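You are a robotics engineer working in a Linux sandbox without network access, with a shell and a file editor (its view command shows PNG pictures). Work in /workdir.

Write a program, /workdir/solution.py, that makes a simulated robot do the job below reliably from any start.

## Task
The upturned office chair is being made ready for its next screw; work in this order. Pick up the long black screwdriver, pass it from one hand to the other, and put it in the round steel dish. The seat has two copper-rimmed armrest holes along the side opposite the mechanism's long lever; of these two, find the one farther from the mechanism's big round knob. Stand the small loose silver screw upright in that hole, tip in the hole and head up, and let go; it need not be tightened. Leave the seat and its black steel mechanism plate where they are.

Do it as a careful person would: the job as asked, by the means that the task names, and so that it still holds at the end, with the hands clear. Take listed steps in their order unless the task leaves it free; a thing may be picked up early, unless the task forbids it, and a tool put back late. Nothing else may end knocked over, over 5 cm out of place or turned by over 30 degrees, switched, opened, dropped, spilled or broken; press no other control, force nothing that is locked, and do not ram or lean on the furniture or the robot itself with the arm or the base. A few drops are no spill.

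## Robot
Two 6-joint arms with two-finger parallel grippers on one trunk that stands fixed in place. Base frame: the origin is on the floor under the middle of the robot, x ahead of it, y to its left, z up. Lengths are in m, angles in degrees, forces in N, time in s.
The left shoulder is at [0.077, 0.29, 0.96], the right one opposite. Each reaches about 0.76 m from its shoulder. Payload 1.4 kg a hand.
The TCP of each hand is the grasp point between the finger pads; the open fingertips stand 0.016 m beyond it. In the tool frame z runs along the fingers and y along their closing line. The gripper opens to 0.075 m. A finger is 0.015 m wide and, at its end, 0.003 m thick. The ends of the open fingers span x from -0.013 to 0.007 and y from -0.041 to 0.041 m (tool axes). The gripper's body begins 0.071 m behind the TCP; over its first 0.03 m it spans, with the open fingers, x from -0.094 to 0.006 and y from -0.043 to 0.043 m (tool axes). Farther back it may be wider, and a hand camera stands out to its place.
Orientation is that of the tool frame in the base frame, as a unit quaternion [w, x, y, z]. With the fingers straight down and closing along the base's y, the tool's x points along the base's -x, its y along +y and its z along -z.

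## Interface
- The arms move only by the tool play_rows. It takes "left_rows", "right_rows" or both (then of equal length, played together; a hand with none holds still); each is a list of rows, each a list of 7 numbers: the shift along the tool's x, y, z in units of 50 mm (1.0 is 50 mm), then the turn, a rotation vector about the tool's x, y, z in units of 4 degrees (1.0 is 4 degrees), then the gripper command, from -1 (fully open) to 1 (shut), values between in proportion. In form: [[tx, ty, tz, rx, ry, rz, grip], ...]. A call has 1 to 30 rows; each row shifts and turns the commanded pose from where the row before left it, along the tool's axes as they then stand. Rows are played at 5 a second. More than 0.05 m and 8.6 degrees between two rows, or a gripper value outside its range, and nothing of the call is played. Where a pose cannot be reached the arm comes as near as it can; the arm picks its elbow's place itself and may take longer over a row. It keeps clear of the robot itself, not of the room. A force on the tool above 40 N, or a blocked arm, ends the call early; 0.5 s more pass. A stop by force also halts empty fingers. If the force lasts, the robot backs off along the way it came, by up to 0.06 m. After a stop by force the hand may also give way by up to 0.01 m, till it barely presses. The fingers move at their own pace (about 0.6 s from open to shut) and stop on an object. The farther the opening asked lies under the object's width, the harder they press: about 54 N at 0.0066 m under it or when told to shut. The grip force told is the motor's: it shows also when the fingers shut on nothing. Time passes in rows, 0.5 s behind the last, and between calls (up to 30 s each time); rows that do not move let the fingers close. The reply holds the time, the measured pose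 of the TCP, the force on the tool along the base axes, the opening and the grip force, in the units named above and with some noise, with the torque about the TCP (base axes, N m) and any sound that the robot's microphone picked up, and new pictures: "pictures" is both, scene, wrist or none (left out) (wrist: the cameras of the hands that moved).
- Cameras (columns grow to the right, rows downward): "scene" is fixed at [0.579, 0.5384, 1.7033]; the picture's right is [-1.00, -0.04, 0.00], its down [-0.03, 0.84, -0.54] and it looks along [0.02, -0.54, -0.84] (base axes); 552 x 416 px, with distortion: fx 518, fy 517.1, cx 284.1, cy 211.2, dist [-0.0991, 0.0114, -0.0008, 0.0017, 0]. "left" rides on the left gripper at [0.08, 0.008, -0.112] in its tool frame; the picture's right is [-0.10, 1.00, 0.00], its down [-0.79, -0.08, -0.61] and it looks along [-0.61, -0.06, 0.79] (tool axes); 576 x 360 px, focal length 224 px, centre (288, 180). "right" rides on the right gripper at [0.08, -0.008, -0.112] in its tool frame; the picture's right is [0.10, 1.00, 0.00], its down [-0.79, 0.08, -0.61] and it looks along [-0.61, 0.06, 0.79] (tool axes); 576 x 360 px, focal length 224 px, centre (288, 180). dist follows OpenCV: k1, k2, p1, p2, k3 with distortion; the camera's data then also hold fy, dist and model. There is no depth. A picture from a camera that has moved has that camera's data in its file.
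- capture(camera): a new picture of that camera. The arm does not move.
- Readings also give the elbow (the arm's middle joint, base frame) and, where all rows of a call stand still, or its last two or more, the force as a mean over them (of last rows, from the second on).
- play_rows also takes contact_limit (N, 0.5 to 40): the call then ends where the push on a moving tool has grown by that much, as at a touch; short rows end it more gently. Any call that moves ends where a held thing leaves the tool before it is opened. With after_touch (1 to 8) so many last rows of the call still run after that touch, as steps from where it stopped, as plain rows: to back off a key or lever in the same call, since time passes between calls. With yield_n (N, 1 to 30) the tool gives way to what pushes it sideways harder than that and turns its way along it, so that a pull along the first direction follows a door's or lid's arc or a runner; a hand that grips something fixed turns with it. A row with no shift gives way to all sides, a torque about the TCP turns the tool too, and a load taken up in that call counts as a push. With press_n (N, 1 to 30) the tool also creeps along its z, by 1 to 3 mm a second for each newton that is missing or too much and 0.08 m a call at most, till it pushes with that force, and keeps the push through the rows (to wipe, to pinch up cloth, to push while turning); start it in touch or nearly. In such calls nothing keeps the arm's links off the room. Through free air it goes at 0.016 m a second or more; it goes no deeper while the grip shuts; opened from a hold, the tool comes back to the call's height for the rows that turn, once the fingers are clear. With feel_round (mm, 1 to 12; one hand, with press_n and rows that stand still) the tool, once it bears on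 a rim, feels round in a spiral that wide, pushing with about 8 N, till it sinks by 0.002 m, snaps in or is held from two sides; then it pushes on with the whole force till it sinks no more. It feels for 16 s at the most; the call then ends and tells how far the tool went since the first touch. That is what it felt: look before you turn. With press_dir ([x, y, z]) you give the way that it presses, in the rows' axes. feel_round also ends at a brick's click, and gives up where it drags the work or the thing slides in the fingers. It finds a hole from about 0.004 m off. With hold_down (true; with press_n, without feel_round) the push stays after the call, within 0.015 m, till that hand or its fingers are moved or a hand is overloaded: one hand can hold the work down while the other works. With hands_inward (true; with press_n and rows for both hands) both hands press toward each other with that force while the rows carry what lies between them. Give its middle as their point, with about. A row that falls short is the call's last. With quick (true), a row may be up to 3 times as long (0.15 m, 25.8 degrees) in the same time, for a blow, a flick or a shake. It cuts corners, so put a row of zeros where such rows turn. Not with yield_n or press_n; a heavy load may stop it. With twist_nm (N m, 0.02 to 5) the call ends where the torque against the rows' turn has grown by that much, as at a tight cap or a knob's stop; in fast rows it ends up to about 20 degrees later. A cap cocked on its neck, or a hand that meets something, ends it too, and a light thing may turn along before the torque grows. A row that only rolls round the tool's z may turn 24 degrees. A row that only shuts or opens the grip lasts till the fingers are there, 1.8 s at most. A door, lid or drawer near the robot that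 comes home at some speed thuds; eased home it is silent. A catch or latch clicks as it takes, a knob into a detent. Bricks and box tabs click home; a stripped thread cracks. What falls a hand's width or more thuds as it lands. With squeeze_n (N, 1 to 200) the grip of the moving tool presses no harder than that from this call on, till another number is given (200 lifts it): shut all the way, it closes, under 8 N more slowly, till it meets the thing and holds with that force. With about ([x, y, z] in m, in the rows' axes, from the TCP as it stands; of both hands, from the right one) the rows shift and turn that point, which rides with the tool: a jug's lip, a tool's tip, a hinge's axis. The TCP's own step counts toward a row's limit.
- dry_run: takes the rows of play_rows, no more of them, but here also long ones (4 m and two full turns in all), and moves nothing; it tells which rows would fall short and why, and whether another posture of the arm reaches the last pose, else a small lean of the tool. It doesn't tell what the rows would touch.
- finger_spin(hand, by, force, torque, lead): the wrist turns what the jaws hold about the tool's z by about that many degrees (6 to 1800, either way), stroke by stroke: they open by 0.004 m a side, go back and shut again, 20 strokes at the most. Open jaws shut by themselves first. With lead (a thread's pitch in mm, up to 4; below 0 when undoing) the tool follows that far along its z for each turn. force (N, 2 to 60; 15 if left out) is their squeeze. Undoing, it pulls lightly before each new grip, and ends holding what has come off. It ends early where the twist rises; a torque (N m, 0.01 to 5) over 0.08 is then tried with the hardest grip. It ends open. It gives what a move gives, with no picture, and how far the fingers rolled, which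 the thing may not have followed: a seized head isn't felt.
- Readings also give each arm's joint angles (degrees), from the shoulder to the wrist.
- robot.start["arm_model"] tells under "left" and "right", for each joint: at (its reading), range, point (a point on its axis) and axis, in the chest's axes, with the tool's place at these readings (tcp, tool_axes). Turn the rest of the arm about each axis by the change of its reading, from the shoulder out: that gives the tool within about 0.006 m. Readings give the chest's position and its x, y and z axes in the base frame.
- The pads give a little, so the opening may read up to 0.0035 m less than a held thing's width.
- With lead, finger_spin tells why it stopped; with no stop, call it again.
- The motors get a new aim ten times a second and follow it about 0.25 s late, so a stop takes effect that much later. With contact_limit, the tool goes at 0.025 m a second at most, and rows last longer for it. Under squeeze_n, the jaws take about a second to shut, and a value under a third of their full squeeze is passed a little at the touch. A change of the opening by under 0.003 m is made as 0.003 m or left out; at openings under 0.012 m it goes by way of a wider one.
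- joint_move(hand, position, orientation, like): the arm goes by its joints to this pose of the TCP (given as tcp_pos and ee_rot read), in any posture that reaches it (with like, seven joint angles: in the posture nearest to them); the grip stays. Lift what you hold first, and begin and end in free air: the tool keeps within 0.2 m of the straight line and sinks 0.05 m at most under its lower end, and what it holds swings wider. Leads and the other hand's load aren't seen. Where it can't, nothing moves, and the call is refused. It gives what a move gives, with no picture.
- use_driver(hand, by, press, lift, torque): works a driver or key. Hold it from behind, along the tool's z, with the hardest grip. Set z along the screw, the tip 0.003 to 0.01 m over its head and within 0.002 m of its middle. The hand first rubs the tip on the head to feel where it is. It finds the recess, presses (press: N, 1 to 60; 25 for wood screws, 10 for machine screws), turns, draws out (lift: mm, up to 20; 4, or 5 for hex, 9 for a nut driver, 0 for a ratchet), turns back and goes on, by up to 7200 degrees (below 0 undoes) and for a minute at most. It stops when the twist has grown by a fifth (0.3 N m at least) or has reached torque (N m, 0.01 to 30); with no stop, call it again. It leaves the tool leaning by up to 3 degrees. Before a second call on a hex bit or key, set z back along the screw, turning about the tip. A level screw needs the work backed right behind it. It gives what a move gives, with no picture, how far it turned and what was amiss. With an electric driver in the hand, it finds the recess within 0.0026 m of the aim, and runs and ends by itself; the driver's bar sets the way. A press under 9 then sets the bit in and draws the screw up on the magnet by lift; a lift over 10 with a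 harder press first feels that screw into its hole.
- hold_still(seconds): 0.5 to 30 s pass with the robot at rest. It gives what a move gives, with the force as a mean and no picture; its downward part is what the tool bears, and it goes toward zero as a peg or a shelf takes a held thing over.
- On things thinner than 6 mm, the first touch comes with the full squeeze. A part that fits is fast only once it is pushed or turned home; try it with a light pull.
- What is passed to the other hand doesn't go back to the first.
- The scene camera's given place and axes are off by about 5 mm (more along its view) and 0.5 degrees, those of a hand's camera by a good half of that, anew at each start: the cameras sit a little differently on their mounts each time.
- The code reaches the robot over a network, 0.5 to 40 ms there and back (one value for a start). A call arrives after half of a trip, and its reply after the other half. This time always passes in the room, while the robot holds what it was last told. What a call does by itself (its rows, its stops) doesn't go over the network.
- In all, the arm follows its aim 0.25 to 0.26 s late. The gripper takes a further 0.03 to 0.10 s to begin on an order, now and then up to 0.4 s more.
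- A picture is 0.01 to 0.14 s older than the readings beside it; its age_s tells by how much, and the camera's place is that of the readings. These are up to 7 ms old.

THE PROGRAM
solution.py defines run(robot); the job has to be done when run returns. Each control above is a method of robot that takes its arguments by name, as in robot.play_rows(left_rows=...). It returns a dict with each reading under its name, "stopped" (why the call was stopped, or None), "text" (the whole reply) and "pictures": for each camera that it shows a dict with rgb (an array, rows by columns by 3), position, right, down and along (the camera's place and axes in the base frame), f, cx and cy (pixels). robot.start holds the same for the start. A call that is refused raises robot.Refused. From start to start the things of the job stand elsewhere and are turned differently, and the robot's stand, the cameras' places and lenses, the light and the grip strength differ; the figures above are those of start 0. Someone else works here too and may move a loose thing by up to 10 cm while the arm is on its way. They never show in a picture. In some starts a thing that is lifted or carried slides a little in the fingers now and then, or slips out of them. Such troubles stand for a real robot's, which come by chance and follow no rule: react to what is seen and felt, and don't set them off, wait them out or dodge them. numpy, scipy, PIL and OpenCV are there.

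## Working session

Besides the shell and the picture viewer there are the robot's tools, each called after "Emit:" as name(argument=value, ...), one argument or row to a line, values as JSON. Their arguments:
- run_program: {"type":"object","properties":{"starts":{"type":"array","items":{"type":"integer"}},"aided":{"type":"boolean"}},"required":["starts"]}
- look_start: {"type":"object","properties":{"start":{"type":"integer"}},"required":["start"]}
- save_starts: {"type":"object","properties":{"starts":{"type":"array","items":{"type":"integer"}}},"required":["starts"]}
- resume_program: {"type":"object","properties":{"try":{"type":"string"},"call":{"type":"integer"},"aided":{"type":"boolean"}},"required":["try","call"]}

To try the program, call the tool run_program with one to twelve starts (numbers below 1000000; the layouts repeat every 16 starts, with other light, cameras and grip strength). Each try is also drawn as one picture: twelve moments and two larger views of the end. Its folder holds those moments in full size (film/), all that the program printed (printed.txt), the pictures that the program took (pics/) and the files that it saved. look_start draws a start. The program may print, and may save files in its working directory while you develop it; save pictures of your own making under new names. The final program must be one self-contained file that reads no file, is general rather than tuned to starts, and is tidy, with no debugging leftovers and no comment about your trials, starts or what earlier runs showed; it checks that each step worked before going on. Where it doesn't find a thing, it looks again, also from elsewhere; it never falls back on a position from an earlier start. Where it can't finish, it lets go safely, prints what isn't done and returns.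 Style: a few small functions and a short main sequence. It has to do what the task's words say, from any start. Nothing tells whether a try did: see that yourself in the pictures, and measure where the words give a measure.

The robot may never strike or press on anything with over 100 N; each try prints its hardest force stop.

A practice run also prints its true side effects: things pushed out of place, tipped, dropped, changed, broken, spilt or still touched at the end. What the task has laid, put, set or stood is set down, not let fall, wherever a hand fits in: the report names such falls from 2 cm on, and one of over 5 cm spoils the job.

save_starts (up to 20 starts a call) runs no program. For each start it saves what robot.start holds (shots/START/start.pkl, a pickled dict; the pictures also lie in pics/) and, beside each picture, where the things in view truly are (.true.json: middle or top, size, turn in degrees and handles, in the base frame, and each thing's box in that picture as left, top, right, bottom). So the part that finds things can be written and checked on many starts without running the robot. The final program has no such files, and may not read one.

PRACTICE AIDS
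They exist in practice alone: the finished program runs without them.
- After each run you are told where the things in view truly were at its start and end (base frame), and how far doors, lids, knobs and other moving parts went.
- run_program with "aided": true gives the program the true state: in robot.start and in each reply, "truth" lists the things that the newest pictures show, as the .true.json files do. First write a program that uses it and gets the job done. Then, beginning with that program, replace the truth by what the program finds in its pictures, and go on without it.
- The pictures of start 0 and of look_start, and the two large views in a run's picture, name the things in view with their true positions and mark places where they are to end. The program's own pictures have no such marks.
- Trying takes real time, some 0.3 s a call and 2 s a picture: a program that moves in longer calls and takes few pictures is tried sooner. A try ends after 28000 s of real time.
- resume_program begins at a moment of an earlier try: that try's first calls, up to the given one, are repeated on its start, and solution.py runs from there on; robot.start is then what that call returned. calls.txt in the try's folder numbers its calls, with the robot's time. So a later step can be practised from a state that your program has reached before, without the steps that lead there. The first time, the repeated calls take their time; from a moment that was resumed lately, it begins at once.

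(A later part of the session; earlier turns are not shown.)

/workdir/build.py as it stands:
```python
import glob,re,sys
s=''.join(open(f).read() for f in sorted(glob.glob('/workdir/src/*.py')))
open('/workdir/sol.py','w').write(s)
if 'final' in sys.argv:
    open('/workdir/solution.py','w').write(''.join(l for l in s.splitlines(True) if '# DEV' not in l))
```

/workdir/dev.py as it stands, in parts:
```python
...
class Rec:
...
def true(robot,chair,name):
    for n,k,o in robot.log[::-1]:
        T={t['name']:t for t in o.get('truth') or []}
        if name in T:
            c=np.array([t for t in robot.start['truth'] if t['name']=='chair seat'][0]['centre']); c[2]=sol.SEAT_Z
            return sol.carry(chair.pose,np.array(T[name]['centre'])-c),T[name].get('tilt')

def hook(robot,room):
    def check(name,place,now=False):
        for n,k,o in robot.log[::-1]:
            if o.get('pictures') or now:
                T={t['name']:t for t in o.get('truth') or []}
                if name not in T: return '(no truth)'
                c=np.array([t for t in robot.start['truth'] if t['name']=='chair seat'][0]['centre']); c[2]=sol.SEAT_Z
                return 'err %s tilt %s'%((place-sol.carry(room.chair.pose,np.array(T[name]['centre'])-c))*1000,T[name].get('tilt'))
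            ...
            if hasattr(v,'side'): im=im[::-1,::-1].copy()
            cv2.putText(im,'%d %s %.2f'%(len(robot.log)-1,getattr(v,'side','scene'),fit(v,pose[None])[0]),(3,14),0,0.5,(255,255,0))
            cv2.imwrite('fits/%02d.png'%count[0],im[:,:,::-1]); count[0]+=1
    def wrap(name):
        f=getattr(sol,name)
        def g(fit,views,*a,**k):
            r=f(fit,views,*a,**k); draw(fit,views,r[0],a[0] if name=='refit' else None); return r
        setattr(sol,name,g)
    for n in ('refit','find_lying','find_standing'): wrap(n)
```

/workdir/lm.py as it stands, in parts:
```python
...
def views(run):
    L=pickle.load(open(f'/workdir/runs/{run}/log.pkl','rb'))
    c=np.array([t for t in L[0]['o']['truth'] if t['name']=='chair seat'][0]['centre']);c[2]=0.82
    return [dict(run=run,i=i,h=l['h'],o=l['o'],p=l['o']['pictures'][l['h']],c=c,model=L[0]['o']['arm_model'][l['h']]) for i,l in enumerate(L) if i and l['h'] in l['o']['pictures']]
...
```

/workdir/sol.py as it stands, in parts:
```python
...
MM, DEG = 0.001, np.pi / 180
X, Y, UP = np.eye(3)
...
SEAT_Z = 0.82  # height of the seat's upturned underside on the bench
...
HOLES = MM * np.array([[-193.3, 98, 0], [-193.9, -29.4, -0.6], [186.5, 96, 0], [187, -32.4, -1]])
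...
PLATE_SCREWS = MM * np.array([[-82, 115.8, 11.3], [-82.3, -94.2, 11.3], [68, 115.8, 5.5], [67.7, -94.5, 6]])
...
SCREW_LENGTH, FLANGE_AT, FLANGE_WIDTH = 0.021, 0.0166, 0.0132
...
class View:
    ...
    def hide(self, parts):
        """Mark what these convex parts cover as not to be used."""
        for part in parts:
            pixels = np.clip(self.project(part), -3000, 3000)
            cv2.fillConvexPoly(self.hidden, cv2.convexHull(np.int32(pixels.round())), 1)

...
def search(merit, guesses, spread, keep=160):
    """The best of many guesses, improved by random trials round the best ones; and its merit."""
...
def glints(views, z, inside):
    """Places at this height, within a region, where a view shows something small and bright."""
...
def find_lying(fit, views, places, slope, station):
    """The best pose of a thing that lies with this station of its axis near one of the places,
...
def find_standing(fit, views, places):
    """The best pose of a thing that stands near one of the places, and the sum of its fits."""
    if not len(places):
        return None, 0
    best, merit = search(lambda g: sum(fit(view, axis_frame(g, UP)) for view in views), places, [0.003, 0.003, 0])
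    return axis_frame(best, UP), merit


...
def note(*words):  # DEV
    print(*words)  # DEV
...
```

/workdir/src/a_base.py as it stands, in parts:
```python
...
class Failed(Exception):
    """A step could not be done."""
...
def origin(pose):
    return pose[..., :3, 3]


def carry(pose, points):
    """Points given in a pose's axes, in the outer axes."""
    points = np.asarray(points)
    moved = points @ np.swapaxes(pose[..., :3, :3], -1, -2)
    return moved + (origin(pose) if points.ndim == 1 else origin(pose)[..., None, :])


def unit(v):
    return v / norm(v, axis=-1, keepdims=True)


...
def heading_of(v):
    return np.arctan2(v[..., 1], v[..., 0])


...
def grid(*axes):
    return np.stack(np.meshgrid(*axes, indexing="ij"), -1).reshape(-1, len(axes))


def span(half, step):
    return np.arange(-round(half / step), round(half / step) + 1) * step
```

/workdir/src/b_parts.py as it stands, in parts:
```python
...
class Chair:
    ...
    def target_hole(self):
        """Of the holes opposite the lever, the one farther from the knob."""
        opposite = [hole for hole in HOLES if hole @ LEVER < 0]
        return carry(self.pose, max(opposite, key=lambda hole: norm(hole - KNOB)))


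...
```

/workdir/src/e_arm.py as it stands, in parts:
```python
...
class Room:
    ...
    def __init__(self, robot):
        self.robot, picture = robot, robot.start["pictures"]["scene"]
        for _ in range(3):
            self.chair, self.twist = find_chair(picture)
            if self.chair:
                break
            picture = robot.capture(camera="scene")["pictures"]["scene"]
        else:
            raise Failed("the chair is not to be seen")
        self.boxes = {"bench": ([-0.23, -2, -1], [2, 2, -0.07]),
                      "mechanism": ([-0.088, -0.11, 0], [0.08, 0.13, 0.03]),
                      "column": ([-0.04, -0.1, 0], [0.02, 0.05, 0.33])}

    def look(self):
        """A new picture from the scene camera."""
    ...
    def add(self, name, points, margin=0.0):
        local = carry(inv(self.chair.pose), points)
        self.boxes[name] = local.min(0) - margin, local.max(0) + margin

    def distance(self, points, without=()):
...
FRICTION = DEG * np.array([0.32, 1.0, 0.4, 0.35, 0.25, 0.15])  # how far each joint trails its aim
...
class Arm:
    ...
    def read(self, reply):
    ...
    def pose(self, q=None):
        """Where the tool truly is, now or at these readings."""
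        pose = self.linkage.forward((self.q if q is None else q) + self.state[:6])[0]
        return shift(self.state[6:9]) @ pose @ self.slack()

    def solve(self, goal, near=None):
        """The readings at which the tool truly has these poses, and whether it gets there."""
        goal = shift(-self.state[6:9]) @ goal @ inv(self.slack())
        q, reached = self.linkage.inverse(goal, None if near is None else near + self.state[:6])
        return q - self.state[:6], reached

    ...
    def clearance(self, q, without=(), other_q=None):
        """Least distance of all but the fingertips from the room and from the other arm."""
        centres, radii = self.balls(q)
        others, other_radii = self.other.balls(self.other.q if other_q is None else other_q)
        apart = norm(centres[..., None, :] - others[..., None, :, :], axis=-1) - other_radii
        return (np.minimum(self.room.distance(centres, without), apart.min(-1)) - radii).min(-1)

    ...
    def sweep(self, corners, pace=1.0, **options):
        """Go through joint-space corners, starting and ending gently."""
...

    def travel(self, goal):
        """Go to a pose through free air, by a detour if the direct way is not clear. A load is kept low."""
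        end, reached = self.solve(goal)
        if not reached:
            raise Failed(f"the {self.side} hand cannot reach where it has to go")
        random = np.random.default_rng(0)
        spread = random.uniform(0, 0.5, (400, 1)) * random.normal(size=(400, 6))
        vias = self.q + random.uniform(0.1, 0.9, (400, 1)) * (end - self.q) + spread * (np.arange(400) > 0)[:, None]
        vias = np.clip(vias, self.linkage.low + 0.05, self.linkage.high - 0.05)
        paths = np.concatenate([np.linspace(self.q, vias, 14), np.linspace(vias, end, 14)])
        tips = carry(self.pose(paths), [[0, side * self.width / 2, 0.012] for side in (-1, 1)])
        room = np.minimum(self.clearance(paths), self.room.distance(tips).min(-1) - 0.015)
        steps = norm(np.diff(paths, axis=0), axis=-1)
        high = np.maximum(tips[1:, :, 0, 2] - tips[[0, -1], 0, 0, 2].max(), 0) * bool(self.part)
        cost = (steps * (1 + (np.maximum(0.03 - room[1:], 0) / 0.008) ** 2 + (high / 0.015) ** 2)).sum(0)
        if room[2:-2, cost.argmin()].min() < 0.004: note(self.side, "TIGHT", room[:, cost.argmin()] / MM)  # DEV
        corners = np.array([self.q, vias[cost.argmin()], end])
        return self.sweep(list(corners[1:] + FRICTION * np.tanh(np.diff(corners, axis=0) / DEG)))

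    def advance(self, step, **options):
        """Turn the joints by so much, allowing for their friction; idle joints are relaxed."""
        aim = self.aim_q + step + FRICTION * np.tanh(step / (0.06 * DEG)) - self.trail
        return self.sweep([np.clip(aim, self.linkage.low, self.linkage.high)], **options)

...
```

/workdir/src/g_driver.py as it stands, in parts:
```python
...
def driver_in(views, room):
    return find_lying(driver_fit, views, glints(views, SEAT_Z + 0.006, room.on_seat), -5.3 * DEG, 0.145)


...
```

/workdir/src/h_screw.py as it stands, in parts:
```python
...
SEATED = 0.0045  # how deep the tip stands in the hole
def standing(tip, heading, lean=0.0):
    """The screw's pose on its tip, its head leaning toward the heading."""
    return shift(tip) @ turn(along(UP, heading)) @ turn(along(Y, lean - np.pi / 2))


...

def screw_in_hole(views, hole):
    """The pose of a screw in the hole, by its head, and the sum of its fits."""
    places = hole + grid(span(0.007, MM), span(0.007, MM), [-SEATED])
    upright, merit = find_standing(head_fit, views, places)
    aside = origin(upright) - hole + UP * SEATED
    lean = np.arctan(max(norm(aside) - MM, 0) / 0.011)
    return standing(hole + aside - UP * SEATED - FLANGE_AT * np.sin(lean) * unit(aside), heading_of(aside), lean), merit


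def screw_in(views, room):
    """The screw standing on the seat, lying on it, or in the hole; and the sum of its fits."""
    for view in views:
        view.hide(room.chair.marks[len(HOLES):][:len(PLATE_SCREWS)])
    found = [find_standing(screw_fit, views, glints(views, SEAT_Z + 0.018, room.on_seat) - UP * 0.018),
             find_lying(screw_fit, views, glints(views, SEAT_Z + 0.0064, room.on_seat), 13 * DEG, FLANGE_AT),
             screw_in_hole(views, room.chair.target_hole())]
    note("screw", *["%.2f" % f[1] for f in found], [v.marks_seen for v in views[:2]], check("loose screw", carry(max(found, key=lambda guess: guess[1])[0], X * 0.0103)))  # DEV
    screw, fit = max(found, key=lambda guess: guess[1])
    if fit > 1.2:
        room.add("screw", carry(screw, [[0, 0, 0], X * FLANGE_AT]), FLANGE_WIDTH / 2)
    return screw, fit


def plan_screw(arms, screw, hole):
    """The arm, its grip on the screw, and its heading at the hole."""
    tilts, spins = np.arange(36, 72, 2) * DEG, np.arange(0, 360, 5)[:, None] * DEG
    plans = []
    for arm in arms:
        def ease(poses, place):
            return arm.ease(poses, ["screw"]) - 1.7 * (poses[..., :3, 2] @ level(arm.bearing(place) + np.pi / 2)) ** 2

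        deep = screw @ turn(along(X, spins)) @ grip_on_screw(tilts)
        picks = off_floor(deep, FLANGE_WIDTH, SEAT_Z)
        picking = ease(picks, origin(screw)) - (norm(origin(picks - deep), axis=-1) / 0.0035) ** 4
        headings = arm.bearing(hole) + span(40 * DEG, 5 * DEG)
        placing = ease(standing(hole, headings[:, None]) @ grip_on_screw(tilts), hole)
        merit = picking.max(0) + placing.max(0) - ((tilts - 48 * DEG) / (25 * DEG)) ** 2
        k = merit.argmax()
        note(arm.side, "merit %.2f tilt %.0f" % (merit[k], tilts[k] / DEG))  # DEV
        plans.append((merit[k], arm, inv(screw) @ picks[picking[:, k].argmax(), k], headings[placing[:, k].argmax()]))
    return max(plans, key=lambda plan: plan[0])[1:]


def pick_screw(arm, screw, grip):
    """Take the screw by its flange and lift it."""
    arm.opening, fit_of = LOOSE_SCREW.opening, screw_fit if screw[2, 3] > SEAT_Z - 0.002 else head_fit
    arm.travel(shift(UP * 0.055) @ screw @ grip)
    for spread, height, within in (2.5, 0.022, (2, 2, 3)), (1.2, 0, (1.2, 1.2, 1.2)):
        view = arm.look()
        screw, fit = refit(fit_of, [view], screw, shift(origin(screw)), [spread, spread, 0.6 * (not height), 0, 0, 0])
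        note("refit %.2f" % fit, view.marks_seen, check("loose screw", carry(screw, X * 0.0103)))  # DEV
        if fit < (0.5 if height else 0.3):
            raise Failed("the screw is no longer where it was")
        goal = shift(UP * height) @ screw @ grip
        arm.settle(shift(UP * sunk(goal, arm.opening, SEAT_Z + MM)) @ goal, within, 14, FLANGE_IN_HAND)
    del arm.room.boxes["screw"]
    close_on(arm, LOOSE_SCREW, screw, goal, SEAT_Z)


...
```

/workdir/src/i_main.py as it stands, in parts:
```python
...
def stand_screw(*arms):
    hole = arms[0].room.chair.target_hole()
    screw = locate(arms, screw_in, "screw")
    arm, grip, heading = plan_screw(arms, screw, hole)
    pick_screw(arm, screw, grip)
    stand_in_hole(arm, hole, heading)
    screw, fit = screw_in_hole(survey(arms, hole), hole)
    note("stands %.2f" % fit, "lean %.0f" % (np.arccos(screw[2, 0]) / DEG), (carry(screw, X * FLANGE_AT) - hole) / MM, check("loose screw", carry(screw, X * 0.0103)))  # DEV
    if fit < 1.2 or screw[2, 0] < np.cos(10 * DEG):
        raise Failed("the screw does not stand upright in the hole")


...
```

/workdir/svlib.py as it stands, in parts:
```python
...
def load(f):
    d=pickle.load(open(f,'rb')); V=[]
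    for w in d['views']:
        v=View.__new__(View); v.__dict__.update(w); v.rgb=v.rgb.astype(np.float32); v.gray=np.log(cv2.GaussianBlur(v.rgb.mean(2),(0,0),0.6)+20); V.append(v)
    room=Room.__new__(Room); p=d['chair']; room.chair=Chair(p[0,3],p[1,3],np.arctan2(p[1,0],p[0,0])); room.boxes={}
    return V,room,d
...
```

```bash
cd /workdir && python3 - <<'EOF'
import re
def sub(f,a,b):
    s=open(f).read(); assert s.count(a)==1,(f,a,s.count(a)); open(f,'w').write(s.replace(a,b))
sub('src/e_arm.py','''                      "column": ([-0.04, -0.1, 0], [0.02, 0.05, 0.33])}
''','''                      "column": ([-0.04, -0.1, 0], [0.02, 0.05, 0.33])}
        self.add("robot", grid([-0.1, 0.16], [-0.38, 0.38], [0, 0.96]))
''')
s=open('src/e_arm.py').read()
a=s.index('    def travel(self, goal):'); b=s.index('    def advance(')
s=s[:a]+'''    def detour(self, end, random):
        """Joint angles to go by, so that the way to the end is short and clear. A load is kept low."""
        spread = np.linspace(0, 0.45, 400)[:, None] * random.normal(size=(400, 6))
        vias = self.q + random.uniform(0.1, 0.9, (400, 1)) * (end - self.q) + spread
        vias = np.clip(vias, self.linkage.low + 0.05, self.linkage.high - 0.05)
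        paths = np.concatenate([np.linspace(self.q, vias, 14), np.linspace(vias, end, 14)])
        tips = carry(self.pose(paths), [[0, side * self.width / 2, 0.012] for side in (-1, 1)])
        room = np.minimum(self.clearance(paths), self.room.distance(tips).min(-1) - 0.015)
        steps = norm(np.diff(paths, axis=0), axis=-1)
        high = np.maximum(tips[1:, :, 0, 2] - tips[[0, -1], 0, 0, 2].max(), 0) * bool(self.part)
        cost = (steps * (1 + (np.maximum(0.03 - room[1:], 0) / 0.008) ** 2 + (high / 0.02) ** 2)).sum(0)
        if room[2:-2, cost.argmin()].min() < 0.004: note(self.side, "TIGHT", room[:, cost.argmin()] / MM)  # DEV
        return vias[cost.argmin()]

    def travel(self, goal):
        """Go to a pose through free air. Each joint's aim leads it by its friction."""
        end, reached = self.solve(goal)
        random = np.random.default_rng(0)
        for _ in range(3 * reached):
            legs = np.array([self.q, self.detour(end, random), end])[[[0, 1], [1, 2]]]
            self.sweep(list((legs + FRICTION * np.tanh(np.diff(legs, axis=1) / (0.5 * DEG))).reshape(4, 6)))
            if norm(origin(self.pose() - goal)) < 0.035:
                return
        raise Failed(f"the {self.side} hand cannot reach where it has to go")

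'''+s[b:]
open('src/e_arm.py','w').write(s)

s=open('src/h_screw.py').read()
a=s.index('def screw_in_hole'); b=s.index('def plan_screw')
s=s[:a]+'''def screw_in_hole(views, room):
    """The pose of a screw in the hole, by its head. Like the other finders, it also returns
    a merit, which is above 0 where the thing is taken to be there."""
    hole = room.chair.target_hole()
    upright, fit = find_standing(head_fit, views, hole + grid(span(0.007, MM), span(0.007, MM), [-SEATED]))
    aside = origin(upright) - hole + UP * SEATED
    lean = np.arctan(max(norm(aside) - MM, 0) / 0.011)
    tip = hole + aside - UP * SEATED - FLANGE_AT * np.sin(lean) * unit(aside)
    return standing(tip, heading_of(aside), lean), fit - 1.85


def screw_standing(views, room):
    """The screw on its tip on the seat. It is noted, to be kept clear of."""
    for view in views:
        view.hide([np.r_[head, head - UP * 0.008] for head in room.chair.marks[len(HOLES):][:len(PLATE_SCREWS)]])
    screw, fit = find_standing(screw_fit, views, glints(views, SEAT_Z + 0.018, room.on_seat) - UP * 0.018)
    if fit > 1.3:
        room.add("screw", carry(screw, [[0, 0, 0], X * SCREW_LENGTH]), FLANGE_WIDTH / 2)
    return screw, fit - 1.3


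def screw_lying(views, room):
    for view in views:
        view.hide(room.chair.marks[:len(HOLES)])
    screw, fit = find_lying(screw_fit, views, glints(views, SEAT_Z + 0.0064, room.on_seat), 13 * DEG, FLANGE_AT)
    return screw, fit - 1.45


def screw_in(views, room):
    found = [finder(views, room) for finder in (screw_in_hole, screw_standing, screw_lying)]
    note("screw", *["%.2f" % f[1] for f in found], [v.marks_seen for v in views[:2]], check("loose screw", carry(max(found, key=lambda guess: guess[1])[0], X * 0.0103)))  # DEV
    return max(found, key=lambda guess: guess[1])


'''+s[b:]
s=s.replace('''    del arm.room.boxes["screw"]''','''    arm.room.boxes.pop("screw", None)''')
open('src/h_screw.py','w').write(s)
sub('src/g_driver.py','''    return find_lying(driver_fit, views, glints(views, SEAT_Z + 0.006, room.on_seat), -5.3 * DEG, 0.145)''',
'''    driver, fit = find_lying(driver_fit, views, glints(views, SEAT_Z + 0.006, room.on_seat), -5.3 * DEG, 0.145)
    return driver, fit - 1.2''')
sub('src/i_main.py','''            screw_in(views, room)
        if fit > 1.2:''','''            s = screw_standing(views, room)
            note("screw %.2f" % s[1], check("loose screw", carry(s[0], X * 0.0103)))  # DEV
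        if fit > 0:''')
sub('src/i_main.py','''screw_in_hole(survey(arms, hole), hole)''','''screw_in_hole(survey(arms, hole), arms[0].room)''')
sub('src/i_main.py','''if fit < 1.2 or''','''if fit < 0 or''')
sub('src/i_main.py','''np.arccos(screw[2, 0]) / DEG''','''np.arccos(min(screw[2, 0], 1)) / DEG''')
sub('dev.py','''    for n in ('refit','find_lying','find_standing'): wrap(n)''','''    for n in ('refit','find_lying','find_standing'): wrap(n)
    survey=sol.survey
    def truth(name):
        try: return true(robot,room.chair,name)
        except Exception: return None
    def dump(arms,place):
        v=survey(arms,place)
        pickle.dump(dict(views=[dict(w.__dict__,rgb=w.rgb.astype(np.uint8),gray=None) for w in v],chair=room.chair.pose,screw=truth('loose screw'),driver=truth('black screwdriver')),open('sv_%03d.pkl'%(len(robot.log)-1),'wb'))
        return v
    sol.survey=dump''')
EOF
cat > trouble.py <<'EOF'
import sys,pickle,glob,numpy as np,re
# one line per try: failures, and things that moved with no hand near
for d in sorted(glob.glob(f'runs/{sys.argv[1]}*'),key=lambda d:(d[5:8],int(d.split('start')[1]))):
    try: log,_=pickle.load(open(d+'/log.pkl','rb'))
    except Exception: print(d,'no log'); continue
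    last={}; ev=[]; hands=[]
    for i,(n,k,o) in enumerate(log):
        prev=hands
        if 'left_tcp_pos' in o: hands=[np.array(o[s+'_tcp_pos']) for s in('left','right')]
        for t in o.get('truth') or []:
            if t['name'] in('loose screw','black screwdriver','screw dish'):
                c=np.array(t['centre']); l=last.get(t['name'])
                if l is not None and np.linalg.norm(c-l[0])>0.008 and (t['name']=='screw dish' or min(np.linalg.norm(h-c) for h in hands)>(0.04 if t['name']=='loose screw' else 0.1)):
                    ev.append('%d-%d %s by %s tilt %s'%(l[1],i,t['name'].split()[-1],((c-l[0])*1000).round().astype(int),t.get('tilt')))
                last[t['name']]=c,i
    N=open(d+'/notes.txt').read()
    taps=[l.count('[')-2 for l in N.splitlines() if re.search(r'\] in \[',l)]
    print(d[5:],len(log),'taps',taps,'missed',N.count('] missed'),*ev,*['| '+l[:70] for l in N.splitlines() if re.search('FAILED|SHORT|TIGHT',l) and 'left the tool' not in l])
EOF
python3 build.py && python3 trouble.py 02[67]
```

```text
026_start0 107 taps [1] missed 0
026_start10 198 taps [11] missed 0 104-105 screw by [ 1 47  1] tilt 22 144-145 screw by [1 0 8] tilt 3 | [22] FAILED the screwdriver slipped out of the right hand | [30] SHORT None ["row 25 (row 25: the arm would meet the robot's body;
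027_start1 103 taps [1] missed 0
027_start2 109 taps [2] missed 0
027_start3 115 taps [1] missed 0
027_start4 101 taps [1] missed 0
027_start5 191 taps [] missed 0 44-45 screw by [ 1 15 -5] tilt 77 | [65] SHORT None ['row 22 (row 22: joint 6 at its end (1 is at the shou | [66] FAILED the screw is no longer where it was | [81] FAILED the left hand cannot reach where it has to go | [98] FAILED the screw is no longer where it was | [173] FAILED the screw slipped out of the left hand | [190] FAILED the screw is no longer where it was
027_start6 110 taps [1] missed 0
027_start7 106 taps [1] missed 0
027_start8 115 taps [2] missed 0
```

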